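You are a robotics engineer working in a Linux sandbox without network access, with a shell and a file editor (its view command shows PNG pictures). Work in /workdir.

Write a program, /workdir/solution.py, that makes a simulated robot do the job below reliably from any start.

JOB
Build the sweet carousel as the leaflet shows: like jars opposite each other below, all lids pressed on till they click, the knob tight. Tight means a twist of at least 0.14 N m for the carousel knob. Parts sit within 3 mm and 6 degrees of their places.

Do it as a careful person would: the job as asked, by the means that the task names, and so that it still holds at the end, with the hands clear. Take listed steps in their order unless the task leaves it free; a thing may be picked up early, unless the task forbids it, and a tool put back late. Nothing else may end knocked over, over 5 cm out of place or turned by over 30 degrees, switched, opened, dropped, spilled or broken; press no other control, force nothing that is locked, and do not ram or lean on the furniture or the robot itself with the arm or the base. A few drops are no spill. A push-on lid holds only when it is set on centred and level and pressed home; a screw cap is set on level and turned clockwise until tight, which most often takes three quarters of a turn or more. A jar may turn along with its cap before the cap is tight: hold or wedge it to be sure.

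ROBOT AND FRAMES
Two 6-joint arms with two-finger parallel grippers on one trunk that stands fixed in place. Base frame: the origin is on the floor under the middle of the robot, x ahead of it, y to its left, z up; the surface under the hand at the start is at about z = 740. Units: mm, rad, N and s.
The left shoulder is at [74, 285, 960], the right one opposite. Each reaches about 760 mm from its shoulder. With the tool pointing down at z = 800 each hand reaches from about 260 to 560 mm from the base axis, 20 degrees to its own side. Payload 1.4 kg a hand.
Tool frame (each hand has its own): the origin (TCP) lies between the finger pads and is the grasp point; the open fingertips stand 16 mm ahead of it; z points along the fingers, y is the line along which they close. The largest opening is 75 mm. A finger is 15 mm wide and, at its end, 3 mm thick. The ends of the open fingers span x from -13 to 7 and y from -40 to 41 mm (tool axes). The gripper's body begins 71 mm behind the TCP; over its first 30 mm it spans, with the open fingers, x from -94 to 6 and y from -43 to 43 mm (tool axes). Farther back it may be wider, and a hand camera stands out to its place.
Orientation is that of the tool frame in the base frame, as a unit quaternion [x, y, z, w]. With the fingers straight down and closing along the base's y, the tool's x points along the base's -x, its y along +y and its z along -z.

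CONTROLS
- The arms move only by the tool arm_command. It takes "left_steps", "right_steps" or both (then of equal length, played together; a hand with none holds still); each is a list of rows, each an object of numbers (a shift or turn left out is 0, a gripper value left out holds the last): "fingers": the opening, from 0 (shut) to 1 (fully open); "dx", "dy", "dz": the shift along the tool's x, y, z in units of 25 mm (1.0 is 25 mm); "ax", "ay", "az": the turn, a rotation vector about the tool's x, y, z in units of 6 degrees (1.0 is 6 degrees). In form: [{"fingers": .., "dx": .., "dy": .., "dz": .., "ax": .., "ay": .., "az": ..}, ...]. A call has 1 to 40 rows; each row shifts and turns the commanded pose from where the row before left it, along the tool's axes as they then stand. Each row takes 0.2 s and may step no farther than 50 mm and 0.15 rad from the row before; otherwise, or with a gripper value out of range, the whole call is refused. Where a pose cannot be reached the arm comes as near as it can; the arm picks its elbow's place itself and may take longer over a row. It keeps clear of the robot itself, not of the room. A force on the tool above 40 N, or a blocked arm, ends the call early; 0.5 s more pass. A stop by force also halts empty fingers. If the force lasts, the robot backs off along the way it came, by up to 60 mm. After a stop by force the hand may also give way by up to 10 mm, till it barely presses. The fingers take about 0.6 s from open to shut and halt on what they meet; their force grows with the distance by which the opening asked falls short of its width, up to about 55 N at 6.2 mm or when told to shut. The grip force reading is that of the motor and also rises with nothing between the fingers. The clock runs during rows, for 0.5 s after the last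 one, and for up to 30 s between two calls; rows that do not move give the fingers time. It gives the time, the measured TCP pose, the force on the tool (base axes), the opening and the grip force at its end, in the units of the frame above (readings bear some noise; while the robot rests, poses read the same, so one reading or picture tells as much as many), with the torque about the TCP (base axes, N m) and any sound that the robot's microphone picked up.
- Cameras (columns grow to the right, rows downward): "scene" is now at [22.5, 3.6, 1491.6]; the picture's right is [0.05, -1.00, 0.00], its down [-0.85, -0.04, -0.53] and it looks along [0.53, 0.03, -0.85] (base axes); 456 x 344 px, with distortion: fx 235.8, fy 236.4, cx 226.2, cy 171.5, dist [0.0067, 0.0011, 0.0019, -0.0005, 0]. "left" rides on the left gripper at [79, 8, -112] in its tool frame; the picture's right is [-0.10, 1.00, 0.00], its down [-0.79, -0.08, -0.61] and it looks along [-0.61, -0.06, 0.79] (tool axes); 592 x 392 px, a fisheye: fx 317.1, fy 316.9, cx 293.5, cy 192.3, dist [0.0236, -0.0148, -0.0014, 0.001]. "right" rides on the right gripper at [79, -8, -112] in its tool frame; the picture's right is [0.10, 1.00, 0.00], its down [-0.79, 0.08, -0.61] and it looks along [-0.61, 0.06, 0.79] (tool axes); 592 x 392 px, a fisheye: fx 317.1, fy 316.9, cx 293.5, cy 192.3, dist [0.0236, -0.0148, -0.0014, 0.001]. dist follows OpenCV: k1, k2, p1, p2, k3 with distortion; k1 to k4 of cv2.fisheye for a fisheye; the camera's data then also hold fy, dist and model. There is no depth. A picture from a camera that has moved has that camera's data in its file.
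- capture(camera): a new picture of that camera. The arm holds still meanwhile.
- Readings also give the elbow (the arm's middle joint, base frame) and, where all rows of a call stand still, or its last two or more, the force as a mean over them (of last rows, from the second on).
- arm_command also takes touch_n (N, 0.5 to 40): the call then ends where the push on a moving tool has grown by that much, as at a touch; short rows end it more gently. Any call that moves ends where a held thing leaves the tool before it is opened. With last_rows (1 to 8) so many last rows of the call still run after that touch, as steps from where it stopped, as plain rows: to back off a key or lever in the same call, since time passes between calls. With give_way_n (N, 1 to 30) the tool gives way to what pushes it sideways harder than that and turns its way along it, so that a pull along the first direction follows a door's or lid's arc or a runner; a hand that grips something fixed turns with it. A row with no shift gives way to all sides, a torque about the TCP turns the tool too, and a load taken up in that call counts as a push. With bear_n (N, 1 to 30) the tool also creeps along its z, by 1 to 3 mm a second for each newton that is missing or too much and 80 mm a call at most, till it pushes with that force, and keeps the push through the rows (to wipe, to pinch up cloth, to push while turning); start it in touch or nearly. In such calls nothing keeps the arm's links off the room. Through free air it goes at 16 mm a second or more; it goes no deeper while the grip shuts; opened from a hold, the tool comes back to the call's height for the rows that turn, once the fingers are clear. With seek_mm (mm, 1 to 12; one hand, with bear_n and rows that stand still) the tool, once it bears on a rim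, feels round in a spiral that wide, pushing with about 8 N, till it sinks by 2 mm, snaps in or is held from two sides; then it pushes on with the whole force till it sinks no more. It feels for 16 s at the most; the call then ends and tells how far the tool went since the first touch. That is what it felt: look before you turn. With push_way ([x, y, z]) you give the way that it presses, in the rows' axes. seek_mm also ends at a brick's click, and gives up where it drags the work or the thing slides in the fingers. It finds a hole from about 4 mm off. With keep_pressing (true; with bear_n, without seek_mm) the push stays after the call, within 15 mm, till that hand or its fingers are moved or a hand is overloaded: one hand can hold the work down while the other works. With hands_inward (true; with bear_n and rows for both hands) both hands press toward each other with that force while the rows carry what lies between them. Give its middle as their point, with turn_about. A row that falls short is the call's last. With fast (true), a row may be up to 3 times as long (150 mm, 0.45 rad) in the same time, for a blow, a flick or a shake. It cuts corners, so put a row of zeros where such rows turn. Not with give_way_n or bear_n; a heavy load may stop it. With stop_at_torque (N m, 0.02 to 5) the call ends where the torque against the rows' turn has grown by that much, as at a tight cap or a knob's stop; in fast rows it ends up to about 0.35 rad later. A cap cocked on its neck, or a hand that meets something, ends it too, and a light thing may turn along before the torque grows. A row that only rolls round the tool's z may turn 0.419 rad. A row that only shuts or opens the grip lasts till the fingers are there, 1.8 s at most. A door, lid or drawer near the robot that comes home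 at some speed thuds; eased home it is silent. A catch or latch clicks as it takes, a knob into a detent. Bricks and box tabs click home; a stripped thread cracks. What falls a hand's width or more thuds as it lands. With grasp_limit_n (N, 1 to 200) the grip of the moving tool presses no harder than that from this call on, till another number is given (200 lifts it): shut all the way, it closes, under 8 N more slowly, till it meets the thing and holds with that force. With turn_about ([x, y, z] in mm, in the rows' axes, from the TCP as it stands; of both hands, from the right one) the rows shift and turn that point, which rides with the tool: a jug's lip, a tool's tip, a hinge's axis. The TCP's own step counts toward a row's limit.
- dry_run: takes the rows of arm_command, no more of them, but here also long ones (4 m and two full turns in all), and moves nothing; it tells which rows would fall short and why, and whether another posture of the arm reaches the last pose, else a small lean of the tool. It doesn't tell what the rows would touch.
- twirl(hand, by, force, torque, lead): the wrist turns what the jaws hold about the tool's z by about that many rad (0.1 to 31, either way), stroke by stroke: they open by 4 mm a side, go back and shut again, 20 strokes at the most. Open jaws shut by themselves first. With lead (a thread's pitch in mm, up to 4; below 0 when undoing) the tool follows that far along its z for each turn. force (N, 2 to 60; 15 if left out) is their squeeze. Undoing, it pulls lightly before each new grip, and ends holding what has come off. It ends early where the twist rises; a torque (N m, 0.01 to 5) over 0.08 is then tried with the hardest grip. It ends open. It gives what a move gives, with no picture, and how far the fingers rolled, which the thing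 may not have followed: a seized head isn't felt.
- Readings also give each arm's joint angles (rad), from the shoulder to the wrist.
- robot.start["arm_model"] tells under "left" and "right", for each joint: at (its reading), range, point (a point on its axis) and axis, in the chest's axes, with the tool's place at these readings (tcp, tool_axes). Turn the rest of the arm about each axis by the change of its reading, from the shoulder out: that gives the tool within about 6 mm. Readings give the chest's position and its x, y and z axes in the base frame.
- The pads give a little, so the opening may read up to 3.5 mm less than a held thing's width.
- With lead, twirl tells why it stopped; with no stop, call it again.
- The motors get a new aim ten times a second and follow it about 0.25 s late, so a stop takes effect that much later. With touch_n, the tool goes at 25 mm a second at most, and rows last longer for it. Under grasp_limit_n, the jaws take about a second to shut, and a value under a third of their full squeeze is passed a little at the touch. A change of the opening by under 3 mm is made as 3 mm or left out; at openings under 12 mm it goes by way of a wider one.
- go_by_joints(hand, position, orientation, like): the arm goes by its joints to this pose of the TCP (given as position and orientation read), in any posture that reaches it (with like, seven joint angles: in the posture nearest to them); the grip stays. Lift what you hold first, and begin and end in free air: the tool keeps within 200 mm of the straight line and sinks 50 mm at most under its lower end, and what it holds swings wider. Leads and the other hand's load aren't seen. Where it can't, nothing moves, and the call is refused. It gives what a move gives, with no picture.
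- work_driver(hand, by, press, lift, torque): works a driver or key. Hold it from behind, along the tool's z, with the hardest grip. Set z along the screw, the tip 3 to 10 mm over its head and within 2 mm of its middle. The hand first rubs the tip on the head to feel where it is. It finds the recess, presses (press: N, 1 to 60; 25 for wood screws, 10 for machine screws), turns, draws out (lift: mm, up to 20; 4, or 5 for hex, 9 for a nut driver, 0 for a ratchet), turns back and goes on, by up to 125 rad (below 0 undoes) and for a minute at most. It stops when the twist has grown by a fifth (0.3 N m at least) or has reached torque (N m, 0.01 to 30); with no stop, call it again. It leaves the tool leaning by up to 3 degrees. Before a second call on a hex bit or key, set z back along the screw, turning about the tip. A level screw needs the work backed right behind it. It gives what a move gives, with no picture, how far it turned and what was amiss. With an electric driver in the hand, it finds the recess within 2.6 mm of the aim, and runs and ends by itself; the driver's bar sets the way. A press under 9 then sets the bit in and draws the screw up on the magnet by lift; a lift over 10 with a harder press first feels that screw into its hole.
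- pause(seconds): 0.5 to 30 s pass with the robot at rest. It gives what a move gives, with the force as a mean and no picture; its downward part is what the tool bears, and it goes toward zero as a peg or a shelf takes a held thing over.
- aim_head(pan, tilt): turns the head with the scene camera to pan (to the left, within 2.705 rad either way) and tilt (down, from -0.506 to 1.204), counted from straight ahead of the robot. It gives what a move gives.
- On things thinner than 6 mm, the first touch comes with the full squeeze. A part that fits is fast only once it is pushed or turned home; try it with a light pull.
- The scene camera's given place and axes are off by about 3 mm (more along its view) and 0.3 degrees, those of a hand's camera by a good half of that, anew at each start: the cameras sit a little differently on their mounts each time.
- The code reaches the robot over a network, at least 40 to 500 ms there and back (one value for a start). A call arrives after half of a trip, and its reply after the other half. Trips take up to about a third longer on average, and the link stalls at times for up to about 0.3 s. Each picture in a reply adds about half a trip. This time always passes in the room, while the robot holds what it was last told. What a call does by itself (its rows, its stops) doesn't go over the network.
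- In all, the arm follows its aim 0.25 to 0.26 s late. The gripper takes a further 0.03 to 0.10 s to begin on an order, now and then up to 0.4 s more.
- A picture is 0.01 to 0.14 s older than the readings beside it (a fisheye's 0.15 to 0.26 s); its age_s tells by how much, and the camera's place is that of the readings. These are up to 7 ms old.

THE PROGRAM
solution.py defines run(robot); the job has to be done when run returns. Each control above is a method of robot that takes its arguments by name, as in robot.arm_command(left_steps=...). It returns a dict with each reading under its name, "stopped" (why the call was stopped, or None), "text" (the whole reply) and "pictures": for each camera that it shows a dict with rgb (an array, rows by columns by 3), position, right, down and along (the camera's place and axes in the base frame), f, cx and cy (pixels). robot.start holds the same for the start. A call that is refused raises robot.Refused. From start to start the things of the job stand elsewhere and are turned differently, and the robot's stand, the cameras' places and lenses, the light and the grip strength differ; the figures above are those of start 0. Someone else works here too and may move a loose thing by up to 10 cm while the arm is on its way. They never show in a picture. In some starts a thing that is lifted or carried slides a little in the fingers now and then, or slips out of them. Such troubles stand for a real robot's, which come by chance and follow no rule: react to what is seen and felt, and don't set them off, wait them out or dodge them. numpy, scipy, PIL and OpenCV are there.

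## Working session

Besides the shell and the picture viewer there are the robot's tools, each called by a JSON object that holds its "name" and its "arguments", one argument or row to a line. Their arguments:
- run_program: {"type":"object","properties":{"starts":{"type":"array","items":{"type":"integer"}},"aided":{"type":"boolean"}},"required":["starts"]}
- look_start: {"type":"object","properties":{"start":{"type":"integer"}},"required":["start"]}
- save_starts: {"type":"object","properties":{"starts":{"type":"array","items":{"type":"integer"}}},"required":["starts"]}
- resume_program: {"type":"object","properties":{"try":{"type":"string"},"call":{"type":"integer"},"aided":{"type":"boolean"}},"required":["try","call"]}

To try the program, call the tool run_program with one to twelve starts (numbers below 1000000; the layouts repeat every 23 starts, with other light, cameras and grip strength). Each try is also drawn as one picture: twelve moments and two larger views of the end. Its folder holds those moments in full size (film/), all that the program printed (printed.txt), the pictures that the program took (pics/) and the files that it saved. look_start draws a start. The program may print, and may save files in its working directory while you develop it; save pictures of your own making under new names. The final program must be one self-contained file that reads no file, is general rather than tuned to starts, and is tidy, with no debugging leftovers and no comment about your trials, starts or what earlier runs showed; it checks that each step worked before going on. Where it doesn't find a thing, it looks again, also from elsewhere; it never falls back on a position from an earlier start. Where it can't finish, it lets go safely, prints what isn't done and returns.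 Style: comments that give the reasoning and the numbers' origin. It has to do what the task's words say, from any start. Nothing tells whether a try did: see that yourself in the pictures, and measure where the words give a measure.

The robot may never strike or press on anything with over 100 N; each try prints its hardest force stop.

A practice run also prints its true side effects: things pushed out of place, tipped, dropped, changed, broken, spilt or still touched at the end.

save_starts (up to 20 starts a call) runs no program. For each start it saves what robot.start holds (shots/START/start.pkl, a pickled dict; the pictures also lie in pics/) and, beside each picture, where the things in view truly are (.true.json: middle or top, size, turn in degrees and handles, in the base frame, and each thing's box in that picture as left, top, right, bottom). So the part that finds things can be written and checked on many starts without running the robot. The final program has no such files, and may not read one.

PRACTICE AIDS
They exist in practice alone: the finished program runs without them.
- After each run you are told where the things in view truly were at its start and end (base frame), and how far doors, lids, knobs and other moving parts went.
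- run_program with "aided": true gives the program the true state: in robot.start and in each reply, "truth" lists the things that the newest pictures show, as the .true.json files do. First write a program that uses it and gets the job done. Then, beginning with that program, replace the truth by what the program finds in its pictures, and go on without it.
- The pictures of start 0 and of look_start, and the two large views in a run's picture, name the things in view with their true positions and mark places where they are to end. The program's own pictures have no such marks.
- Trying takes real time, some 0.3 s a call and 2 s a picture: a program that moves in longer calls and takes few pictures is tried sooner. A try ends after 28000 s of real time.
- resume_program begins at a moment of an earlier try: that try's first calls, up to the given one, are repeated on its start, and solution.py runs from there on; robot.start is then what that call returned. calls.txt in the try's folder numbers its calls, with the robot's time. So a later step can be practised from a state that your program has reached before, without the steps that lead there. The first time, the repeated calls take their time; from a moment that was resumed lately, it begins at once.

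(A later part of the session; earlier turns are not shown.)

```bash
cd /workdir; cat src/b_parts.py src/c_vision.py
```

```text
# ---------------------------------------------------------------- the parts of the kit
# Sizes were measured in close pictures. A part's own frame has its origin in the middle of its underside.

# An edge is a circle (or the pair of side lines of a cylinder) across which a mix of the colour channels falls.
MIXES = dict(light=(1 / 3, 1 / 3, 1 / 3), dark=(-1 / 3, -1 / 3, -1 / 3), red=(1, -1, 0), shade=(1, 0, 0),
             yellow=(.5, .5, -1), green=(-.5, 1, -.5), purple=(0, -1, 1), blue=(-1, 0, 1), brass=(.2, .6, -1.1),
             either=(0, 0, 0))
Edge = namedtuple("Edge", "form mix radius z z_top middle", defaults=(0.0, (0.0, 0.0)))

# solids: cylinders (radius, bottom, top). grip: the radius where it is taken, the fingertips' usual and greatest height.
# patch: radius and height of a spot that shows the part's colour; tint: that spot's hue range (degrees), least
# saturation and range of brightness, all relative to the table top. weight: N. pockets: their places on a tier.
Kind = namedtuple("Kind", "count solids edges grip patch tint weight pockets", defaults=((),))


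def tier(radius, hub_top, pockets, circle, pocket_radius, grip_height, weight):
    places = [circle * ray(2 * np.pi * i / pockets)[:2] for i in range(pockets)]
    edges = [Edge("top", "red", radius, 10), Edge("bottom", "red", radius, 0), Edge("hole", "shade", 5.1, hub_top)]
    edges += [Edge("hole", "shade", pocket_radius, 9.4, middle=place) for place in places]
    return Kind(1, [(radius, 0, 10), (13, 10, hub_top)], edges, (13, grip_height, hub_top - 12), (30, 10),
                (335, 375, .4, .6, 3), weight, places)


def jar(count, mix, hues, radius, height, label, weight):
    edges = [Edge("low", mix, radius, label[0]), Edge("high", mix, radius, label[1]), Edge("sides", mix, radius, *label)]
    return Kind(count, [(radius, 0, height - 11), (radius - 6, height - 11, height)], edges,
                (radius, .45 * height, height - 22), (radius, np.mean(label)), (*hues, .2, .5, 3.5), weight)


def disc(mix, radius, height):
    return [Edge("top", mix, radius, height), Edge("bottom", mix, radius, 0), Edge("sides", mix, radius, 0, height)]


# In the order of the leaflet.
KINDS = {
    "foot": Kind(1, [(75, 0, 10), (13, 10, 35), (5, 35, 221)],
                 [Edge("top", "dark", 73.95, 8.4), Edge("bottom", "dark", 73.95, 0), Edge("sides", "either", 5, 120, 205),
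                  Edge("sides", "either", 4, 207, 221)],
                 None, (50, 10), (0, 360, 0, .2, .95), 0),
    "washer": Kind(1, [(16, 0, 8)], disc("light", 15.9, 8) + [Edge("crease", "light", 16.1, 8), Edge("hole", "light", 5.4, 8)],
                   (16, 1.5, 3), (11, 8), (0, 360, 0, 1.5, 9), 0.1),
    "large tier": tier(97.6, 30, 4, 64.0, 28.2, 13, 2.6),
    "grape jar": jar(2, "purple", (240, 290), 27, 69, (21.7, 40.7), 1.15),
    "lemon jar": jar(2, "yellow", (42, 75), 27, 69, (21.7, 40.7), 1.15),
    "white lid": Kind(4, [(22, 0, 15)], [Edge("top", "light", 21.35, 15), Edge("crease", "light", 21.9, 13.8),
                                         Edge("bottom", "light", 22, 0), Edge("sides", "light", 22, 0, 14)],
                      (22, 3, 10), (0, 15), (0, 360, 0, 1.5, 9), 0.1),
    "sleeve": Kind(1, [(11, 0, 75)], [Edge("rim", "light", 11, 75), Edge("hole", "light", 5.3, 75), Edge("sides", "either", 11, 0, 75),
                                      Edge("bottom", "either", 11, 0)],
                   (11, 45, 60), (8, 75), (0, 360, 0, .9, 9), 0.5),
    "small tier": tier(81.8, 60, 3, 53.1, 24.2, 30, 2.0),
    "knob": Kind(1, [(8.3, 0, 17), (13.5, 17, 32)],
                 [Edge("dome", "brass", 13.3, 28.7, 33.7), Edge("sides", "brass", 13.3, 17.5, 29),
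                  Edge("bottom", "brass", 8.2, 0), Edge("sides", "brass", 8.2, 0, 17)],
                 (13.5, 15, 24), (5, 28), (25, 60, .4, .4, 4), 0.5),
    "mint jar": jar(3, "green", (115, 170), 23, 57, (17.4, 32.7), 0.7),
    "blue lid": Kind(3, [(19, 0, 14.5)], disc("blue", 18.6, 14.4), (19, 3, 10), (0, 14.4), (205, 238, .35, .8, 5), 0.1),
}

Outline = namedtuple("Outline", "points along outward mix length edge")


def outline(kind, eye):
    """Points on the edges of a part that show from the place eye, all in the part's own frame."""
    pieces = []
    for index, edge in enumerate(KINDS[kind].edges):
        if edge.form == "sides":
            n = max(2, int((edge.z_top - edge.z) / 5))
            graze = np.arccos(min(1, edge.radius / (np.hypot(eye[0], eye[1]) + 1e-9)))
            out = np.repeat(ray(bearing(eye) + np.array([graze, -graze])), n, 0)
            points = edge.radius * out + np.outer(np.tile(np.linspace(edge.z, edge.z_top, n + 2)[1:-1], 2), UP)
            along, shows, length = 0 * out + UP, np.full(2 * n, graze > 1), (edge.z_top - edge.z) / (n + 1)
        else:
            n = int(np.clip(1.6 * edge.radius, 14, 90))
            out = ray(2 * np.pi * (np.arange(n) + .5) / n)
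            points = edge.radius * out + [*edge.middle, edge.z]
            along, length = np.cross(UP, out), 2 * np.pi * edge.radius / n
            view = unit(eye - points)
            side, face = (view * out).sum(1), view[:, 2]
            if edge.form == "dome":
                # The silhouette of a flattened half ball climbs its far side until the surface faces across the view.
                rise = np.arctan2(-side * (edge.z_top - edge.z), face * edge.radius)[:, None]
                points = edge.radius * np.cos(rise) * out + (edge.z + (edge.z_top - edge.z) * np.sin(rise)) * UP
            # A rim is a silhouette where just one of the two surfaces that meet in it faces the camera.
            shows, out = {"top": ((side * face < 0) & (abs(side) > .05), out + UP),
                          "bottom": ((side * face > 0) & (abs(side) > .12), out - UP),
                          "dome": ((side < -.1) & (face > .05), out + UP),
                          "crease": ((side > .2) & (face > .15), out),
                          "rim": (face > .25, out),
                          "hole": (face > .25, -out),
                          "low": (side > .2, 0 * out - UP),
                          "high": (side > .2, 0 * out + UP)}[edge.form]
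        k = shows.sum()
        pieces.append((points[shows], along[shows], out[shows], np.tile(np.float32(MIXES[edge.mix]), (k, 1)),
                       np.full(k, length), np.full(k, index)))
    return Outline(*map(np.concatenate, zip(*pieces)))


# ---------------------------------------------------------------- what is believed, and how firmly

class Belief:
    """An error-state Kalman filter. Each owner holds its own best values and takes corrections through correct()."""

    def __init__(self):
        self.cov = np.zeros((0, 0))
        self.owners = []

    def add(self, owner, spread):
        n, k = len(self.cov), len(spread)
        self.cov = np.pad(self.cov, (0, k))
        self.owners.append(owner)
        owner.states = slice(n, n + k)
        self.loosen(owner, spread)

    def loosen(self, owner, spread):
        self.cov[owner.states, owner.states] += np.diag(np.square(spread))

    def replace(self, states, mapping):
        """The errors of these states become the given linear mapping of all errors."""
        self.cov[states] = mapping @ self.cov
        self.cov[:, states] = self.cov @ mapping.T

    def learn(self, mapping, information, pull):
        """Takes in a measurement of mapping @ errors; pull is its information times the measured value."""
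        spread = self.cov @ mapping.T
        gain = spread @ np.linalg.inv(np.eye(len(pull)) + information @ mapping @ spread)
        self.cov -= gain @ information @ spread.T
        self.cov = (self.cov + self.cov.T) / 2
        change = gain @ pull
        for owner in self.owners:
            owner.correct(change[owner.states])


class Node:
    """A frame that hangs on a parent (None: on the base frame), with six errors along and about its own axes."""

    def __init__(self, belief, parent, local, spread):
        self.belief, self.parent, self.local = belief, parent, local
        belief.add(self, spread)

    def pose(self):
        return self.parent.pose() @ self.local if self.parent else self.local

    def place(self):
        return self.pose()[:3, 3]

    def motion(self):
        """How each error moves this frame, as a motion about the base origin."""
        J = self.parent.motion() if self.parent else np.zeros((6, len(self.belief.cov)))
        J[:, self.states] += adjoint(self.pose())
        return J

    def motion_against(self, other):
        """How each error moves this frame against another one, in this frame's axes."""
        return adjoint(invert(self.pose())) @ (self.motion() - (other.motion() if other else 0))

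    def correct(self, change):
        self.local = self.local @ nudge(change)

    def hang(self, parent, pose, kept, spread):
        """Hangs the frame on a new parent at this pose. kept (6x6) says which of its errors remain."""
        mapping = kept @ self.motion_against(parent)
        self.parent, self.local = parent, invert(parent.pose()) @ pose if parent else pose
        self.belief.replace(self.states, mapping)
        self.belief.loosen(self, spread)

    def reset(self, parent, local, spread):
        """Hangs the frame on a parent anew and forgets what was known of it."""
        self.hang(parent, parent.pose() @ local if parent else local, np.zeros((6, 6)), spread)


def play(across, up=0.0, tipped=0.0, spun=0.0):
    """The spread of a part's six errors, from mm and degrees."""
    return np.array([across, across, up, tipped * DEG, tipped * DEG, spun * DEG])


class Seat(namedtuple("Seat", "host spot catches play")):
    """A place for a part. spot: where its underside ends, in the frame of the host (None: on the table).
    catches: the heights above that at which it can catch on its way down. play: how loosely it sits there."""

    def place(self):
        return apply(self.host.pose(), self.spot) if self.host else np.array(self.spot)

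    def tier(self):
        """The tier that the seat turns with, if any."""
        return self.host and next((part for part in self.host.chain() if part.kind.pockets), None)


class Part(Node):
    def __init__(self, belief, name):
        super().__init__(belief, None, np.eye(4), np.zeros(6))
        self.name, self.kind = name, KINDS[name]
        self.sighting = None    # how it matched the newest picture; None if it was hidden there
        self.credit = 0         # recent pictures that showed it on the table, less those that did not
        self.origin = None      # its find (kind, camera, place), till a second picture has shown it
        self.lost = False       # clearly missing from where it was believed to be
        self.seat = None        # where it was last let go
        self.fitted = False     # seen to sit properly in its seat on the carousel
        self.clicked = False    # a lid that was heard to click on its jar
        self.fast = False       # a lid that is pressed home, or the knob when it is tight
        self.attempts = []      # the arm and the lean of each attempt to bring it somewhere
        self.moves = 0          # attempts to stand it elsewhere on the table
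        self.failures = 0       # attempts to make it fast that did not work

    def chain(self):
        """This part and those that bear it, from the top down."""
        return [self] + (self.parent.chain() if isinstance(self.parent, Part) else [])

    def grudge(self, arm, lean):
        """A cost for taking it as before, so that an attempt that did not work is varied."""
        return sum(.4 + .4 * (lean == earlier) for taker, earlier in self.attempts if taker is arm)

    def settle(self, slack=0):
        """Expects the part in its seat again, as loosely as it sits there and by this slack more."""
        host, pose = self.seat.host, self.pose()
        spin = turn(2, bearing((invert(host.pose()) @ pose if host else pose)[:3, 0]))
        spot = self.seat.spot if host else [*pose[:2, 3], TABLE]
        self.reset(host, frame(spot, spin), self.seat.play + slack)

    def spin_unknown(self):
        last = self.states.stop - 1
        return len(self.kind.pockets) > 0 and self.belief.cov[last, last] > (6 * DEG) ** 2

    def spin_by(self, angle, doubt):
        """The part has turned about its axis by this angle, give or take so many degrees."""
        kept = np.diag([1, 1, 1, 1, 1, 0]) @ adjoint(frame(R=turn(2, -angle)))
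        self.hang(self.parent, self.pose() @ frame(R=turn(2, angle)), kept, play(0, spun=doubt))

    @contextmanager
    def turned(self, angle):
        """Imagines the part, and all that it carries, turned by this angle for a moment."""
        local = self.local
        self.local = local @ frame(R=turn(2, angle))
        try:
            yield
        finally:
            self.local = local


# ---------------------------------------------------------------- pictures

# No single picture of a part is trusted beyond the accuracy of the part's model.
MODEL_ACCURACY = play(.15, .15, .3, .2)


def camera_frame(picture):
    u, _, v = np.linalg.svd(np.array([picture["right"], picture["down"], picture["along"]], float).T)
    return frame(picture["position"], u @ v)


class Shot:
    """One picture with its lens. blocked marks the pixels that the camera's own gripper covers."""

    def __init__(self, picture, camera):
        self.camera = camera
        self.image = np.asarray(picture["rgb"], np.float32)
        self.focal = np.array([picture["f"], picture.get("fy", picture["f"])])
        self.centre = np.array([picture["cx"], picture["cy"]])
        self.lens = np.r_[picture.get("dist", ()), np.zeros(5)]
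        self.fisheye = picture.get("model") == "fisheye"
        self.size = np.array(self.image.shape[1::-1])
        self.blocked = np.zeros(self.image.shape[:2], np.uint8)
        self.accuracy = MODEL_ACCURACY
        smooth = cv2.GaussianBlur(self.image, (0, 0), 1.3 if self.fisheye else .8)
        self.slopes = [cv2.Sobel(smooth, cv2.CV_32F, 1 - i, i) / 8 for i in (0, 1)]

    def pixels(self, X):
        """Pixels of points given in the camera's frame (OpenCV's two lens models)."""
        k = self.lens
        if self.fisheye:
            r = np.hypot(X[..., 0], X[..., 1]) + 1e-9
            t = np.arctan2(r, X[..., 2])
            flat = X[..., :2] * (t * np.polyval([k[3], k[2], k[1], k[0], 1], t * t) / r)[..., None]
        else:
            x, y = (X[..., i] / np.maximum(X[..., 2], 1e-3) for i in (0, 1))
            r2 = x * x + y * y
            grow = np.polyval([k[4], k[1], k[0], 1], r2)
            flat = np.stack([x * grow + 2 * k[2] * x * y + k[3] * (r2 + 2 * x * x),
                             y * grow + 2 * k[3] * x * y + k[2] * (r2 + 2 * y * y)], -1)
        return flat * self.focal + self.centre

    def project(self, points):
        return self.pixels(apply(invert(self.camera.pose()), points))

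    def overlooks(self, places):
        """Whether it looks down on these places by over 20 degrees. A flatter view confuses height with distance."""
        eye = self.camera.place()
        return eye[2] - TABLE > np.tan(20 * DEG) * apart(places, eye)

    def shows(self, uv, fingers_too=True):
        inside = ((uv > 3) & (uv < self.size - 4)).all(-1)
        u, v = np.moveaxis(np.clip(uv, 0, self.size - 1).astype(int), -1, 0)
        return inside & (self.blocked[v, u] < (1 if fingers_too else 2))

    @staticmethod
    def sample(image, uv):
        flat = np.pad(uv.reshape(-1, 2), ((0, -(uv.size // 2) % 256), (0, 0))).astype(np.float32).reshape(-1, 256, 2)
        values = cv2.remap(image, flat, None, cv2.INTER_CUBIC, borderMode=cv2.BORDER_REPLICATE)
        return values.reshape(-1, 3)[:uv.size // 2].reshape(*uv.shape[:-1], 3)

    def trace(self, T, line):
        """For an outline at pose T: its pixels, their outward normals, the length of edge (px) that each stands for,
        and how each pixel moves (2x6) with the part's six errors."""
        to_camera = invert(self.camera.pose()) @ T
        X = apply(to_camera, line.points)
        uv = self.pixels(X)
        rate = np.stack([self.pixels(X + .1 * axis) - uv for axis in to_camera[:3, :3].T], -1) / .1
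        tangent, outward = (np.einsum("nij,nj->ni", rate, v) for v in (line.along, line.outward))
        normal = unit(tangent[:, ::-1] * [1, -1])
        normal *= np.sign((normal * outward).sum(1))[:, None]
        rate = np.concatenate([rate, np.cross(line.points[:, None], rate)], -1)
        return np.where(X[:, 2:] > 20, uv, -99), normal, np.linalg.norm(tangent, axis=1) * line.length, rate

    def edge_strength(self, uv, normal, mix):
        """From -1 to 1: how well the picture's slope at each pixel suits an edge with this normal."""
        across = -sum(self.sample(self.slopes[i], uv) * normal[..., i:i + 1] for i in (0, 1))
        # Slopes of 10 grey levels a pixel are clear edges; an edge of unknown sign counts for less.
        return np.where(mix.any(-1), np.tanh((across * mix).sum(-1) / 10), np.tanh(abs(across).mean(-1) / 10) - .3)

    def edge_offsets(self, uv, normal, mix, reach):
        """How far along its normal each edge point truly lies (px, to a tenth or so), and the contrast there."""
        steps = np.arange(-reach - 1, reach + 1.01, .5)
        across = uv[:, None] + steps[:, None] * normal[:, None]
        profile = sum(self.sample(self.image, across + k * (normal[:, ::-1] * [1, -1])[:, None]) for k in (-1, 0, 1)) / 3
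        fall = profile[:, :-4] + profile[:, 1:-3] - profile[:, 3:-1] - profile[:, 4:]
        fall = np.where(mix.any(1)[:, None], (fall * mix[:, None]).sum(2), abs(fall).mean(2))
        steps = steps[2:-2]
        peak = (fall[:, 1:-1] >= fall[:, :-2]) & (fall[:, 1:-1] > fall[:, 2:])
        i = 1 + np.argmax(np.where(peak, fall[:, 1:-1], -1) * np.exp(-(steps[1:-1] / reach) ** 2), 1)
        rows = np.arange(len(i))
        a, b, c = (fall[rows, i + k] for k in (-1, 0, 1))
        return steps[i] + np.clip(.25 * (a - c) / np.minimum(a - 2 * b + c, -1e-3), -.5, .5), b * peak[rows, i - 1]


def hidden(eye, points, parts, balls):
    """Which points are hidden from the eye by these parts, these balls (x, y, z, radius) or the robot's plate."""
    distance = np.linalg.norm(points - eye, axis=1)[:, None]
    ways = (points - eye) / distance
    along = ways @ (balls[:, :3] - eye).T
    miss = ((balls[:, :3] - eye) ** 2).sum(1) - along ** 2
    covered = ((miss < balls[:, 3] ** 2) & (along > 0) & (along < distance)).any(1)
    crossing = eye + ways * (PLATE[2] - eye[2]) / (ways[:, 2:] + 1e-9)
    covered |= (eye[2] > PLATE[2]) & (points[:, 2] < PLATE[2]) & (crossing[:, 0] < PLATE[0] + 6) & (abs(crossing[:, 1]) < PLATE[1] + 6)
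    for part, T, margin in parts:
        e, d = (eye - T[:3, 3]) @ T[:3, :3], ways @ T[:3, :3] + 1e-9
        radius, bottom, top = (np.array(part.kind.solids) + [margin, -margin, margin]).T
        a, b = (d[:, :2] ** 2).sum(1)[:, None], (d[:, :2] @ e[:2])[:, None]
        root = b * b - a * (e[:2] @ e[:2] - radius ** 2)
        half = np.sqrt(np.maximum(root, 0))
        caps = np.sort([(bottom - e[2]) / d[:, 2:], (top - e[2]) / d[:, 2:]], 0)
        enter, leave = np.maximum((-b - half) / a, caps[0]), np.minimum((half - b) / a, caps[1])
        covered |= ((root > 0) & (enter < leave) & (leave > 0) & (enter < distance - 3)).any(1)
    return covered


# step: the part's six errors; share: the part of the visible outline that was found; length: of that outline (px).
Sighting = namedtuple("Sighting", "step information pull share length surprise")


def fit_outline(shot, T, line, cov, held=False):
    """Fits an outline, believed at pose T with covariance cov, to the picture. None if too little of it shows."""

    def solve(information, pull):
        return cov @ np.linalg.solve(np.eye(6) + information @ cov, pull)

    uv, normal, length, rate = shot.trace(T, line)
    shows = shot.shows(uv, not held)
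    if shows.sum() < 10 or length[shows].sum() < 16:
        return None

    # First the outline is tried on a grid of poses, up to three standard deviations along each way in which its
    # errors move it across itself. The grid is 1.5 px fine, or coarser if that would take over 4000 poses.
    some = np.flatnonzero(shows)[::1 + shows.sum() // 70]
    variances, ways = np.linalg.eigh(cov)
    root = ways * np.sqrt(np.maximum(variances, 0))
    _, sizes, modes = np.linalg.svd(np.einsum("ni,nij->nj", normal[some], rate[some]) @ root / np.sqrt(len(some)))
    counts = next(n for n in (np.floor(3 * sizes / fine) for fine in 1.5 * 1.2 ** np.arange(60)) if (2 * n + 1).prod() < 4000)
    tries = np.stack(np.meshgrid(*(np.arange(-n, n + 1) * 3 / (n + .5) for n in counts)), -1).reshape(-1, 6)
    odds = (tries ** 2).sum(1)
    steps = tries[odds < 13] @ modes @ root.T
    tried = uv[some] + np.einsum("nij,hj->hni", rate[some], steps)
    score = (shot.edge_strength(tried, normal[some], line.mix[some]) * shot.shows(tried, not held)).mean(1)
    step = steps[np.argmax(score - .012 * odds[odds < 13])]

    # Then each edge point looks for its edge, in ever narrower strips, and the pose follows by least squares.
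    for reach in (6, 4, 3, 2, 2) if shot.fisheye else (3, 2, 2):
        uv, normal, length, rate = shot.trace(T @ nudge(step), line)
        shows = shot.shows(uv, not held)
        if shows.sum() < 10:
            return None
        offset, contrast = shot.edge_offsets(uv[shows], normal[shows], line.mix[shows], reach)
        rows = np.einsum("ni,nij->nj", normal[shows], rate[shows])
        signed = line.mix[shows].any(1)
        # Points scatter by about 0.4 px, and those nearer than 3 px to each other share their noise.
        weight = (np.clip(contrast / 30, 0, 1) ** 2 * np.minimum(length[shows] / 3, 1) * np.where(signed, 1, .4)
                  / (1 + (offset / (reach / 3)) ** 2) ** 2 / .4 ** 2)
        # Blur and sharpening make a whole outline look up to 0.2 px too wide or narrow; that is averaged out.
        weights = np.diag(weight) - np.outer(weight, weight) / (weight.sum() + 1 / .2 ** 2)
        information, pull = rows.T @ weights @ rows, rows.T @ weights @ (offset + rows @ step)
        damping = np.linalg.inv(np.eye(6) + information * shot.accuracy ** 2)
        information, pull = damping @ information, damping @ pull
        step = solve(information, pull)
    counted = length[shows] * np.where(signed, 1, .3)
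    found = (abs(offset) < 1) & (contrast > 10)
    surprise = step @ (pull - information @ step)
    return Sighting(step, information, pull, counted[found].sum() / counted.sum(), counted.sum(), surprise)


def tinted(colours, tint):
    """Which of these colours (relative to the table top's) suit a kind's tint."""
    hue, saturation, value = cv2.cvtColor(np.float32(np.maximum(colours, 0))[None], cv2.COLOR_RGB2HSV)[0].T
    first, last, least, darkest, brightest = tint
    # Kinds without a colour of their own must be nearly grey.
    right = ((hue - first) % 360 <= last - first) & (saturation > least) if least else saturation < .33
    return right & (value > darkest) & (value < brightest)


def candidates(shot, name, places, table_colour):
    """Those of the places on the table at which the picture shows the colour and outline of this kind, best first."""
    kind, eye = KINDS[name], shot.camera.pose()[:3, 3]
    toward = ray(bearing(eye - places))
    uv = shot.project(places + kind.patch[0] * toward + kind.patch[1] * UP)
    places = places[shot.shows(uv) & tinted(shot.sample(shot.image, uv) / table_colour, kind.tint)]
    if not len(places):
        return []
    # The parts are round, so one outline, turned toward the camera, does for all places.
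    line = outline(name, np.array([np.median(apart(places, eye)), 0, eye[2] - TABLE]))
    some = np.flatnonzero((line.edge < 3) & line.mix.any(1))
    some = some[::1 + len(some) // 40]
    if len(some) < 6:
        return []
    turns = Rotation.from_rotvec(np.outer(bearing(eye - places), UP)).as_matrix()
    uv, ahead, outside = (shot.project(places[:, None] + np.einsum("gij,nj->gni", turns, (line.points + by)[some]))
                          for by in (0, .2 * line.along, .2 * line.outward))
    normal = unit((ahead - uv)[..., ::-1] * [1, -1])
    normal *= np.sign((normal * (outside - uv)).sum(-1))[..., None]
    score = (shot.edge_strength(uv, normal, line.mix[some]) * shot.shows(uv)).mean(1)
    best = []
    while len(best) < kind.count + 6 and score.max() > .2:
        best.append((score.max(), places[score.argmax()]))
        score[apart(places, best[-1][1]) < 1.5 * kind.solids[0][0] + 5] = 0
    return best
```

```bash
cd /workdir; cat src/d_arm.py
```

```text
# ---------------------------------------------------------------- an arm

FULL_OPENING = 75.0
FINGERTIP = np.array([6.5, 0, 16])      # the corner of the fingers that is lowest when the tool leans
# The joints are springs (N m / rad) with dry friction, so each stops short of its command by a dead band, give or
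# take a scatter (rad). All three were fitted to the readings of moves and pushes.
STIFFNESS = np.array([80, 80, 80, 10, 10, 10.0])
DEAD_BAND = np.array([3.3, 10.5, 8, 7.5, 4.5, 4.5]) / 1000
SCATTER = np.array([2.5, 5, 5.5, 6.5, 4, 4]) / 1000
# Mean and spread of the error model: the stand's shift (mm) and tilt; each joint's zero; the links' bending per N m
# at joints 2 to 5; each joint's backlash; and a small rest in each joint that changes as the arm moves on.
ARM_ERRORS = np.r_[np.zeros(12), .001, .002, .006, .004, np.full(6, -.001), np.zeros(6)]
ARM_SPREADS = np.r_[6, 4, 4, .012, .018, .005, np.full(6, .035), .003, .003, .006, .008, np.full(6, .0015), np.full(6, .0015)]


def blob(middle, radius=0.0, half_height=0.0, rounding=0.0):
    """Everything that can collide is an upright cylinder with a rounded skin; a ball is one of no size."""
    return [*middle, radius, half_height, rounding]


def gaps(a, b):
    """The distance between each of the blobs a and each of the blobs b; below zero where they overlap."""
    a, b = a[:, None], b[None]
    across = apart(a, b) - a[..., 3] - b[..., 3]
    up = abs(a[..., 2] - b[..., 2]) - a[..., 4] - b[..., 4]
    return (np.hypot(np.maximum(across, 0), np.maximum(up, 0)) + np.minimum(np.maximum(across, up), 0)
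            - a[..., 5] - b[..., 5])


def finger_balls():
    """One finger, its inner face at y = 0: a wedge 15 mm wide and 3 thick at its end, 70 wide and 22 thick near its
    root, where it flares out to the body's width."""
    balls = [(-70, 12, -57, 9), (-87, 13, -61, 8)]
    for z in (14.5, 6, -3, -13, -25, -39, -54):
        r = np.interp(z, (-55, 14.5), (11, 1.5))
        near, far = 7 - r, np.interp(z, (-62, -43, -11, 15), (-66, -52, -31, -8.6)) + r
        balls += [(x, r, z, r) for x in np.linspace(near, far, 3 if z > -10 else 4)]
    return np.array(balls)


FINGER = finger_balls()
# The camera's stalk, the gripper's body as the task gives it, and the wrist behind it.
BODY = np.array([(x, 0, -125, 9) for x in (50, 30, 10)] + [(x, y, -80, 15) for x in (-79, -56, -32, -9) for y in (-28, 0, 28)]
                + [(x, y, -67, 4) for x in (-90, -44, 2) for y in (-39, -13, 13, 39)]
                + [(-44, 0, -125, 36), (-44, 0, -168, 40)], float)


class Drive:
    """How to command an arm so that its joints come to rest where they should. Rows are only steps from the robot's
    own aim, which can't be read and creeps a little with each call. A Kalman filter follows that aim, each joint's
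    dead band and a passing offset of each joint, from where moves in free air end."""

    def __init__(self, hand, pose):
        self.hand, self.aim = hand, pose
        self.offset, self.dead_band = np.zeros(6), DEAD_BAND.copy()
        self.sense = np.zeros(6)    # which way each joint last moved, from -1 to 1
        self.cov = np.diag(np.r_[np.zeros(12), .3 * DEAD_BAND] ** 2)
        self.doubt(.5)

    def doubt(self, shift, turned=None):
        """The aim may have moved by so many mm, and have turned by 5 mrad for each unless the angle is given."""
        spread = adjoint(self.aim) * np.repeat([shift, shift / 200 if turned is None else turned], 3)
        self.cov[:6, :6] += spread @ spread.T

    def command(self, q):
        return q + self.offset + self.dead_band * self.sense

    def learn(self, q):
        """The arm has come to rest in free air. q: the joint readings, less the joints' give under the load."""
        fade = np.repeat([1, .85, 1], 6)
        self.offset *= .85
        self.cov = self.cov * np.outer(fade, fade) + np.diag(np.repeat([0, .0015, 0], 6) ** 2)
        T, points, axes = forward(self.hand, self.command(q))
        off, rates = T @ invert(self.aim), joint_motions(points, axes)
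        mapping = np.hstack([np.eye(6), -rates, -rates * self.sense])
        noise = rates * SCATTER ** 2 @ rates.T + np.diag(play(.1, .1) ** 2)
        gain = self.cov @ mapping.T @ np.linalg.inv(mapping @ self.cov @ mapping.T + noise)
        change = gain @ np.r_[off[:3, 3], rotvec(off[:3, :3])]
        self.cov -= gain @ mapping @ self.cov
        self.aim = nudge(change[:6]) @ self.aim
        self.offset += change[6:12]
        self.dead_band = np.clip(self.dead_band + change[12:], 0, 2 * DEAD_BAND)

    def rows_to(self, goal):
        """The rows that take the aim to this pose; each may hold 50 mm and 0.15 rad."""
        step, self.aim = invert(self.aim) @ goal, goal
        n = int(max(np.linalg.norm(step[:3, 3]) / 49, np.linalg.norm(rotvec(step[:3, :3])) / .147)) + 1
        piece = rotvec(step[:3, :3]) / n
        shifts = [step[:3, 3] @ nudge(np.r_[0, 0, 0, i * piece])[:3, :3] / n for i in range(n)]
        return [dict(zip(("dx", "dy", "dz", "ax", "ay", "az"), np.r_[shift / 25, piece / (6 * DEG)].tolist())) for shift in shifts]


class Arm:
    """Knows where its tool truly is, as far as the belief does, and moves it there."""

    def __init__(self, robot, belief, hand):
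        self.robot, self.belief, self.hand = robot, belief, hand
        self.errors = ARM_ERRORS.copy()
        belief.add(self, ARM_SPREADS)
        self.held, self.q, self.push = None, None, 0.0
        self.last_lid = None    # the lid that the hand touched last; a click may come as late as when it lets go
        self.read(robot.start)
        self.drive = Drive(hand, self.read_pose)
        self.mount = invert(self.read_pose) @ camera_frame(robot.start["pictures"][hand])
        self.camera = Node(belief, self, self.mount, play(1.6, 2, .2, .2))
        self.body = np.vstack([[*apply(self.mount, [0, 0, -9]), 17], BODY])

    def read(self, reply):
        self.read_pose = frame(reply[self.hand + "_position"],
                               Rotation.from_quat(reply[self.hand + "_orientation"]).as_matrix())
        self.opening = reply[self.hand + "_gripper_width"]
        if self.last_lid and re.search("snap|click", str(reply.get("heard"))):
            self.last_lid.clicked = True
        self.set_joints(inverse(self.hand, self.read_pose))

    def set_joints(self, q):
        if self.q is not None:
            # The model's small rest is forgotten over a third of a radian of joint travel.
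            kept, rest = np.exp(-np.linalg.norm(q - self.q) / .35), slice(self.states.stop - 6, self.states.stop)
            self.errors[-6:] *= kept
            self.belief.replace(rest, kept * np.eye(len(self.belief.cov))[rest])
            self.belief.cov[rest, rest] += np.diag((1 - kept ** 2) * ARM_SPREADS[-6:] ** 2)
        self.q, self.known = q, None

    def correct(self, change):
        self.errors += change
        self.known = None

    def load(self, q, push=0.0):
        """Joint torques from the weight of what is held, and from pushing down with the fingertips."""
        T, points, axes = forward(self.hand, q)
        weight = self.held.kind.weight if self.held else 0
        return joint_torques(points, axes, apply(T, [0, 0, 8] if self.held else FINGERTIP), (push - weight) * UP)

    def effects(self, q):
        """How the true joint angles depend on the errors that follow the stand's."""
        T, points, axes = forward(self.hand, q)
        torque = self.load(q)
        # Rough weights (N) of the upper arm, forearm, wrist and gripper, each borne by the joints before it.
        for joints, at, weight in ((2, points[1:3].mean(0), 15), (3, points[2:4].mean(0), 10),
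                                   (4, points[4], 9), (5, points[5] + 80 * T[:3, 2], 7)):
            torque[:joints] += joint_torques(points, axes, at, -weight * UP)[:joints]
        return np.hstack([np.eye(6), np.diag(torque)[:, 1:5], np.diag(self.drive.sense), np.eye(6)])

    def stand(self):
        return frame(shoulder(self.hand)) @ nudge(self.errors[:6]) @ frame(-shoulder(self.hand))

    def pose(self):
        if self.known is None:
            self.known = self.stand() @ forward(self.hand, self.q + self.effects(self.q) @ self.errors[6:])[0]
        return self.known

    def motion(self):
        effects = self.effects(self.q)
        _, points, axes = forward(self.hand, self.q + effects @ self.errors[6:])
        J = np.zeros((6, len(self.belief.cov)))
        J[:, self.states] = np.hstack([adjoint(frame(shoulder(self.hand))),
                                       adjoint(self.stand()) @ joint_motions(points, axes) @ effects])
        return J

    def true_joints(self, T):
        return inverse(self.hand, invert(self.stand()) @ T)

    def joints_for(self, T):
        """The joint readings at which the tool truly stands at T."""
        q = self.true_joints(T)
        return q - self.effects(q) @ self.errors[6:]

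    def room_in_joints(self, T):
        """How far (rad) the joints stay from their stops at T. An elbow within 0.16 rad of straight counts as one."""
        q = self.true_joints(T) - self.errors[6:12]
        return min((q - Q_LOW).min(), (Q_HIGH - q).min(), q[2] - .4)

    def balls(self, T, opening):
        """The fingers, at one opening or several, and the rest of the arm as balls (x, y, z, radius), with the tool
        at T. The upper arm's four balls come last."""
        fingers = np.vstack([(FINGER + [0, width / 2, 0, 0]) * [1, side, 1, 1] for width in np.ravel(opening) for side in (1, -1)])
        _, points, axes = forward(self.hand, inverse(self.hand, T))
        # The fifth joint's motor and its bracket stand out from the wrist, on the side away from the camera.
        out = -SIDE[self.hand] * axes[4]
        links = [(*(points[4] + 66 * out), 38), (*(points[3:5].mean(0) + 45 * out), 38)]
        links += [(*(points[i] + u * (points[i + 1] - points[i])), 48) for i in (2, 1) for u in (.25, .5, .75, 1)]
        fingers, body = (np.c_[apply(T, b[:, :3]), b[:, 3]] for b in (fingers, self.body))
        return fingers, np.vstack([body, links])

    def send(self, aims, opening=None, **options):
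        """Plays these commanded poses, at least a row for each; 40 rows fit into a call."""
        drive, rows = self.drive, []
        for aim in aims:
            rows += drive.rows_to(aim)
        if opening is not None:
            rows[0]["fingers"] = float(np.clip(opening / FULL_OPENING, 0, 1))
        for first in range(0, len(rows), 40):
            reply = self.robot.arm_command(**{self.hand + "_steps": rows[first:first + 40]}, **options)
            self.read(reply)
            drive.doubt(.2, 0)
            if "out of reach" in reply["text"]:
                drive.doubt(15)
            if reply["stopped"]:
                # After a stop the robot aims at where it stands.
                drive.aim, drive.sense, self.push = self.read_pose, np.zeros(6), 0.0
                drive.doubt(3)
                raise Trouble(f"the {self.hand} arm was stopped: {reply['stopped']}")
        return reply

    def follow(self, poses, opening=None, free=True, push=0.0, rest=1):
        """Moves through these true tool poses, pushing down with so many newtons (one figure, or one for each pose).
        Each joint is commanded ahead by its dead band and by its give under the load. free: it ends in free air."""
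        # A row that only moves the fingers lasts till they are there.
        drive, before = self.drive, self.q - self.load(self.q, self.push) / STIFFNESS
        aims = [] if opening is None else [drive.aim]
        for T, self.push in zip(poses, np.broadcast_to(push, len(poses))):
            q = self.joints_for(T)
            q -= self.load(q, self.push) / STIFFNESS
            drive.sense, before = np.clip(drive.sense + (q - before) / .003, -1, 1), q
            aims.append(forward(self.hand, drive.command(q))[0])
        reply = self.send(aims + aims[-1:] * rest, opening)
        if free and self.short_of(poses[-1]) > 8:
            # Either the aim was lost or something is in the way; both call for starting from where the hand is.
            drive.doubt(15)
        if free:
            drive.learn(self.q - self.load(self.q) / STIFFNESS)
        return reply

    def short_of(self, T):
        return np.linalg.norm(self.pose()[:3, 3] - T[:3, 3])

    def move(self, T, step=12, **options):
        """A straight move that starts and ends gently, with rows of this many mm at the most."""
        return self.follow(self.eased(partial(between, self.pose(), T), step), **options)

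    def eased(self, path, step):
        """Poses along path(0..1). A radian of turning counts as 300 mm and one of the elbow as 200: near full stretch
        the elbow must swing far for each millimetre, which sets the arm rocking unless it is done slowly."""
        shares = np.linspace(0, 1, 7)
        poses = [path(u) for u in shares]
        whole = invert(poses[0]) @ poses[-1]
        length = max(np.linalg.norm(whole[:3, 3]), 300 * np.linalg.norm(rotvec(whole[:3, :3])), 1)
        way = np.r_[0, np.cumsum(np.maximum(length / 6, 200 * abs(np.diff([self.true_joints(T)[2] for T in poses]))))]
        return [path(u) for u in np.interp(way[-1] * pace(way[-1] / step), way, shares)]

    def swing(self, stops, step):
        """Poses for swinging about the shoulder from each of these poses to the next."""
        legs = [(a, b) for a, b in zip(stops, stops[1:]) if not np.allclose(a, b)] or [(stops[0], stops[-1])]
        return [T for leg in legs for T in self.eased(partial(swung, self.hand, *leg), step)]

    def strength(self, T):
        """The hardest push (N) at T: an arm counts as blocked once its command runs 130 mm or 0.43 rad ahead."""
        q = self.joints_for(T)
        step = invert(forward(self.hand, q)[0]) @ forward(self.hand, q - self.load(q, 20) / STIFFNESS)[0]
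        return 20 * min(125 / np.linalg.norm(step[:3, 3]), .41 / np.linalg.norm(rotvec(step[:3, :3])))

    def grip(self, opening, **options):
        return self.send([self.drive.aim] * 2, opening, **options)


def between(A, B, u):
    return frame(A[:3, 3] + u * (B[:3, 3] - A[:3, 3]), A[:3, :3] @ nudge(np.r_[0, 0, 0, u * rotvec(A[:3, :3].T @ B[:3, :3])])[:3, :3])


def pace(steps):
    """Shares up to 1 on a cosine's pace, for a way that is so many of its longest steps long."""
    n = max(3, int(np.ceil(np.pi / 2 * steps)))
    return (1 - np.cos(np.pi * np.arange(1, n + 1) / n)) / 2


def swung(hand, A, B, u):
    """The pose at the share u of a swing about the shoulder from A to B; it stays in reach where both ends are."""
    hub = frame(shoulder(hand))
    a, b = (bearing(T[:3, 3] - hub[:3, 3]) for T in (A, B))
    flat_a, flat_b = (frame(R=turn(2, -angle)) @ invert(hub) @ T for angle, T in ((a, A), (b, B)))
    flat = between(flat_a, flat_b, u)
    # Far out it keeps to the chord, since an arc would bulge toward whatever stands behind the parts.
    flat[0, 3] = max(min(flat[0, 3], 350), flat[0, 3] * np.cos((b - a) / 2) / np.cos((b - a) * (u - .5)))
    return hub @ frame(R=turn(2, a + u * (b - a))) @ flat
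```

```bash
cd /workdir; cat src/e_world.py
```

```text
# ---------------------------------------------------------------- the table, its parts and the cameras

# Parts that can't be mistaken come first, so that they rule out look-alikes: a lid for a washer, a label for the knob.
SEARCH_ORDER = ("large tier", "small tier", "foot", "blue lid", "white lid", "grape jar", "lemon jar", "mint jar",
                "washer", "knob", "sleeve")


class World:
    def __init__(self, robot):
        self.robot, self.belief = robot, Belief()
        self.arms = {hand: Arm(robot, self.belief, hand) for hand in SIDE}
        self.head = Node(self.belief, None, camera_frame(robot.start["pictures"]["scene"]), np.zeros(6))
        self.scene = Node(self.belief, self.head, np.eye(4), play(3, 5, .3, .3))
        self.parts = []
        self.area = np.zeros((1, 3))        # the sides of the parts' first hull, under which there surely is table
        self.ghosts = []                    # finds (kind, camera, place) that another view did not bear out
        self.backdrop = np.zeros((0, 6))    # blobs for what stands on the table behind the parts
        eye = self.head.pose()
        # The head starts out turned to the work.
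        self.middle = eye[:3, 3] + eye[:3, 2] * (TABLE - eye[2, 3]) / eye[2, 2]

    def named(self, name):
        return [part for part in self.parts if part.name == name]

    def add(self, name):
        self.parts.append(Part(self.belief, name))
        return self.parts[-1]

    def shoot(self, camera):
        picture = self.robot.capture(camera=camera)["pictures"][camera]
        if camera == "scene":
            self.head.local = camera_frame(picture)
            return Shot(picture, self.scene)
        arm = self.arms[camera]
        # A picture is older than the place that comes with it, so it is of use only if the arm has stopped rocking.
        for _ in range(3):
            if np.linalg.norm(picture["position"] - apply(arm.read_pose, arm.mount[:3, 3])) > 2:
                arm.read(self.robot.pause(seconds=.5))
                picture = self.robot.capture(camera=camera)["pictures"][camera]
        # The picture's data give the tool's axes to more digits than the readings do.
        arm.set_joints(inverse(camera, frame(arm.read_pose[:3, 3], (camera_frame(picture) @ invert(arm.mount))[:3, :3])))
        shot = Shot(picture, arm.camera)
        finger = np.array([(7, 0, 16), (7, 3, 16), (-9, 0, 16), (7, 23, -55), (7, 23, -70), (7, 0, -70), (-68, 0, -62)])
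        shapes = [(1, (finger + [0, arm.opening / 2, 0]) * [1, side, 1]) for side in (1, -1)]
        shapes += [(2, [(7, y, z) for y in (-55, 0, 55) for z in (-60, -130)] + [(-68, y, -60) for y in (-40, 40)])]
        for mark, corners in shapes:
            hull = cv2.convexHull(shot.pixels(apply(invert(arm.camera.local), corners)).astype(np.int32))
            cv2.fillConvexPoly(shot.blocked, hull, mark)
        shot.blocked = cv2.dilate(shot.blocked, np.ones((11, 11), np.uint8))
        return shot

    def loose(self, part):
        """Whether it stands on the table with nothing on it, or only a lid that has clicked."""
        return part.parent is None and not any(other.parent is part and not other.clicked for other in self.parts)

    def seen(self, part):
        return part.sighting is not None and part.sighting.share > 0

    def missed(self, part):
        """Whether the newest picture should have shown the part, but did not."""
        return part.sighting is not None and part.sighting.share == 0

    def lose(self, part):
        """The part isn't where it was believed to be; it will be looked for on the table."""
        for other in self.parts:
            if other.parent is part and not other.clicked:
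                self.lose(other)
        part.reset(None, frame([*part.place()[:2], TABLE]), play(10))
        self.ghosts += [part.origin] if part.origin else []
        part.lost, part.fitted, part.seat, part.origin = True, False, None, None

    def outside(self, places):
        """About how far these places lie outside the area in which the parts were first found."""
        return (places[:, :2] @ self.area[:, :2].T + self.area[:, 2]).max(1)

    def outlines(self, shot, parts):
        """The unhidden outline of each of these parts."""
        eye = shot.camera.pose()[:3, 3]
        poses = {part: part.pose() for part in self.parts if not part.lost}
        balls = np.vstack([np.vstack(arm.balls(arm.pose(), arm.opening)) + [0, 0, 0, 4]
                           for arm in self.arms.values() if arm.camera is not shot.camera])
        lines = {}
        for part in parts:
            T = poses[part]
            line = outline(part.name, apply(invert(T), eye))
            if part.parent:
                # Off the table, a white part may show against the still whiter leaflet.
                line.mix[(line.mix > 0).all(1)] = 0
            # Others are grown by a millimetre, as an edge right beside theirs is spoilt; the part itself is shrunk.
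            near = [(other, pose, -1.5 if other is part else 1) for other, pose in poses.items()
                    if np.linalg.norm(np.cross(pose[:3, 3] - eye, unit(T[:3, 3] - eye))) < 330]
            clear = ~hidden(eye, apply(T, line.points), near, balls)
            lines[part] = Outline(*(column[clear] for column in line))
        return lines

    def look(self, camera):
        """Takes a picture and lets every part that shows in it correct the belief."""
        shot = self.shoot(camera)
        tipping = shot.camera.motion()[3:5]
        if np.trace(tipping @ self.belief.cov @ tipping.T) > DEG ** 2:
            # While the camera's own pose is vague, one wrong edge would mislead. A first pass trusts each part little.
            shot.accuracy = 12 * MODEL_ACCURACY
            self.match_all(shot)
            shot.accuracy = MODEL_ACCURACY
        self.match_all(shot)
        for part in self.parts:
            if self.loose(part) and not part.lost:
                # A miss counts where at least 30 px of outline should have shown.
                doubted = self.missed(part) and part.sighting.length > 30 and shot.overlooks(part.place())
                part.credit = min(3, part.credit + self.seen(part) - doubted)
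                part.origin = part.origin if part.credit < 2 else None
                if doubted and part.credit <= 0:
                    self.lose(part)
        self.search(shot)
        return shot

    def match_all(self, shot):
        for part in self.parts:
            part.sighting = None
        ahead = [part for part in self.parts if not part.lost and apply(invert(shot.camera.pose()), part.place())[2] > -60]
        # What a tier carries can't be looked for till it is known how the tier is turned.
        for tier in [part for part in ahead if part.spin_unknown()]:
            self.match_anew(shot, tier)
        lines = self.outlines(shot, [part for part in ahead if part.sighting is None
                                     and not any(host.spin_unknown() for host in part.chain())])

        def clearness(part):
            uv, _, length, _ = shot.trace(part.pose(), lines[part])
            return (length * shot.shows(uv) * lines[part].mix.any(1)).sum() / (1 + len(part.kind.pockets))

        # The clearest go first: each match narrows the search for the next.
        for part in sorted((part for part in lines if len(lines[part].points) >= 10), key=clearness, reverse=True):
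            self.match(shot, part, lines[part])

    def doubts(self, part):
        """Ever wider covariances for how a part may have moved unnoticed."""
        if isinstance(part.parent, Arm):
            # A held part can shift and swivel between the pads, but only within their plane.
            modes = adjoint(invert(part.local) @ frame([0, 0, 8]))[:, [0, 2, 4]] * [2.5, 2.5, 4 * DEG]
            return [size * modes @ modes.T for size in (0, 1, 9)]
        return [np.diag(play(across) ** 2) for across in ((0, 7) if self.loose(part) else (0,))]

    def match(self, shot, part, line):
        mapping = part.motion_against(shot.camera)
        doubts = self.doubts(part)
        for i, doubt in enumerate(doubts):
            seen = fit_outline(shot, part.pose(), line, mapping @ self.belief.cov @ mapping.T + doubt,
                               held=part.parent is shot.camera.parent)
            if seen is None:
                return
            # A part that has moved must match better to be believed. The surprise is a chi-square of few degrees.
            if seen.share > (.62 if i else .45) and seen.surprise < (25 if i + 1 == len(doubts) else 14):
                self.belief.cov[part.states, part.states] += doubt
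                self.belief.learn(mapping, seen.information, seen.pull)
                part.sighting = seen
                return
            part.sighting = seen._replace(share=0)

    def match_anew(self, shot, part):
        """Matches a part of which it isn't known how it is turned: a tier first by its rim alone."""
        line = self.outlines(shot, [part])[part]
        if part.kind.pockets:
            self.match(shot, part, Outline(*(column[line.edge < 3] for column in line)))
            if self.missed(part) or not self.find_spin(shot, part):
                return
            line = self.outlines(shot, [part])[part]
        self.match(shot, part, line)

    def find_spin(self, shot, tier):
        """Fits a tier's pockets and what stands in them at turns 12 degrees apart, to half a pocket's spacing either
        way. True if one turn suits clearly better than the others."""
        mapping = tier.motion_against(shot.camera)
        family = [part for part in self.parts if tier in part.chain()]
        half, tries = np.pi / len(tier.kind.pockets), []
        for angle in np.linspace(-half, half, int(half / (6 * DEG)) + 1):
            cov = mapping @ self.belief.cov @ mapping.T
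            cov[5], cov[:, 5] = 0, 0
            cov[5, 5] = (2.5 * DEG) ** 2
            with tier.turned(angle):
                pieces = []
                for part, line in self.outlines(shot, family).items():
                    T = invert(tier.pose()) @ part.pose()
                    line = line._replace(points=apply(T, line.points), along=line.along @ T[:3, :3].T,
                                         outward=line.outward @ T[:3, :3].T)
                    pieces.append([column[(line.edge > 2) | (part is not tier)] for column in line])
                seen = fit_outline(shot, tier.pose(), Outline(*map(np.concatenate, zip(*pieces))), cov)
            # Short outlines match by chance, so 30 px are counted against each.
            tries.append((seen.share * seen.length / (seen.length + 30), angle + seen.step[5]) if seen else (0, angle))
        share, angle = max(tries)
        clear = share > np.median([share for share, _ in tries]) + .15
        if clear:
            tier.spin_by(angle, 2)
        return clear

    def jostle(self, part, spun=4):
        """After a touch, this part and those that bear it may sit anywhere within their play."""
        *seated, base = part.chain()
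        for part in seated:
            part.settle(play(0, spun=spun * bool(part.kind.pockets)))
        self.belief.loosen(base, play(.5))

    def centred(self, part, seat):
        """A held part has gone into its seat, so it stands within a millimetre of the seat's middle."""
        self.belief.loosen(part, play(2))
        self.belief.learn(part.motion_against(seat.host)[:2], np.eye(2), apply(invert(part.pose()), seat.place())[:2])

    def table_colour(self, shot, middle):
        """The median colour of the table top around a place; the parts cover too little of it to matter."""
        uv = shot.project(grid(middle, 180, 12))
        uv = uv[shot.shows(uv)]
        return np.median(shot.sample(shot.image, uv), 0) if len(uv) > 30 else None

    def search(self, shot):
        """Looks in this picture for parts that were never found, or that are not where they were."""
        for name in SEARCH_ORDER:
            strays = [part for part in self.named(name) if self.loose(part) and (part.lost or self.missed(part))]
            unknown = KINDS[name].count - len(self.named(name))
            if not strays and not unknown:
                continue
            # Someone else moves a thing by 100 mm at the most; a lost one may be anywhere among the others.
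            anywhere = unknown or any(part.lost for part in strays)
            middle = self.middle if anywhere else np.r_[np.mean([part.place()[:2] for part in strays], 0), TABLE]
            places = grid(middle, 750 if anywhere else 125 + max(apart(part.place(), middle) for part in strays), 3)
            reach = np.min([apart(places, shoulder(hand)) for hand in SIDE], 0)
            likely = (reach < 800) & (reach > 120) & shot.overlooks(places) & (self.outside(places) < (999 if unknown else 130))
            colour = self.table_colour(shot, middle)
            if colour is None or not likely.any():
                continue
            for place in self.discover(shot, name, places[likely], colour, strays):
                if any(name == other and camera is shot.camera and apart(place, at) < 15 for other, camera, at in self.ghosts):
                    continue
                nearest = min(strays, key=lambda part: apart(part.place(), place), default=None)
                if nearest and (apart(nearest.place(), place) < 125 or not unknown and nearest.lost):
                    strays.remove(nearest)
                elif unknown:
                    nearest, unknown = self.add(name), unknown - 1
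                else:
                    continue
                nearest.reset(None, frame(place), play(6, spun=40 * bool(KINDS[name].pockets)))
                nearest.lost, nearest.credit, nearest.origin = False, 1, (name, shot.camera, place)
                self.match_anew(shot, nearest)

    def discover(self, shot, name, places, colour, strays):
        """Places at which the picture shows a part of this kind that no known part accounts for, best first."""
        kind, eye = KINDS[name], shot.camera.pose()[:3, 3]
        known = [(part, part.pose(), 1) for part in self.parts if not part.lost and part not in strays]
        found = []
        for score, place in candidates(shot, name, places, colour):
            patch = place + kind.patch[0] * ray(bearing(eye - place)) + kind.patch[1] * UP
            if hidden(eye, eye + 2 * (patch - eye)[None], known, np.zeros((0, 4)))[0] or any(
                    T[2, 3] < TABLE + 20 and apart(T[:3, 3], place) < part.kind.solids[0][0] + kind.solids[0][0] - 6
                    for part, T, _ in known):
                continue
            # A thing that stands on the table has table around it, unlike a drawing on the leaflet.
            uv = shot.project(place + (kind.solids[0][0] + 16) * ray(np.arange(24) * 15 * DEG))
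            around = tinted(shot.sample(shot.image, uv) / colour, (0, 360, 0, .5, 1.6)).mean()
            line = outline(name, eye - place)
            line = Outline(*(column[line.edge < 3] for column in line))
            clear = ~hidden(eye, line.points + place, known, np.zeros((0, 4)))
            seen = fit_outline(shot, frame(place), Outline(*(column[clear] for column in line)), np.diag(play(3, .5) ** 2))
            if seen and seen.share > .6 and around > .4 and score > .3:
                found.append((score + seen.share + around / 2, place + seen.step[:3] * [1, 1, 0]))
        return [place for _, place in sorted(found, key=lambda entry: -entry[0])]


def grid(middle, radius, step):
    """Places on the table within a circle."""
    steps = np.arange(-radius, radius, step)
    places = np.stack(np.meshgrid(steps + middle[0], steps + middle[1], [TABLE]), -1).reshape(-1, 3)
    return places[apart(places, middle) < radius]
```

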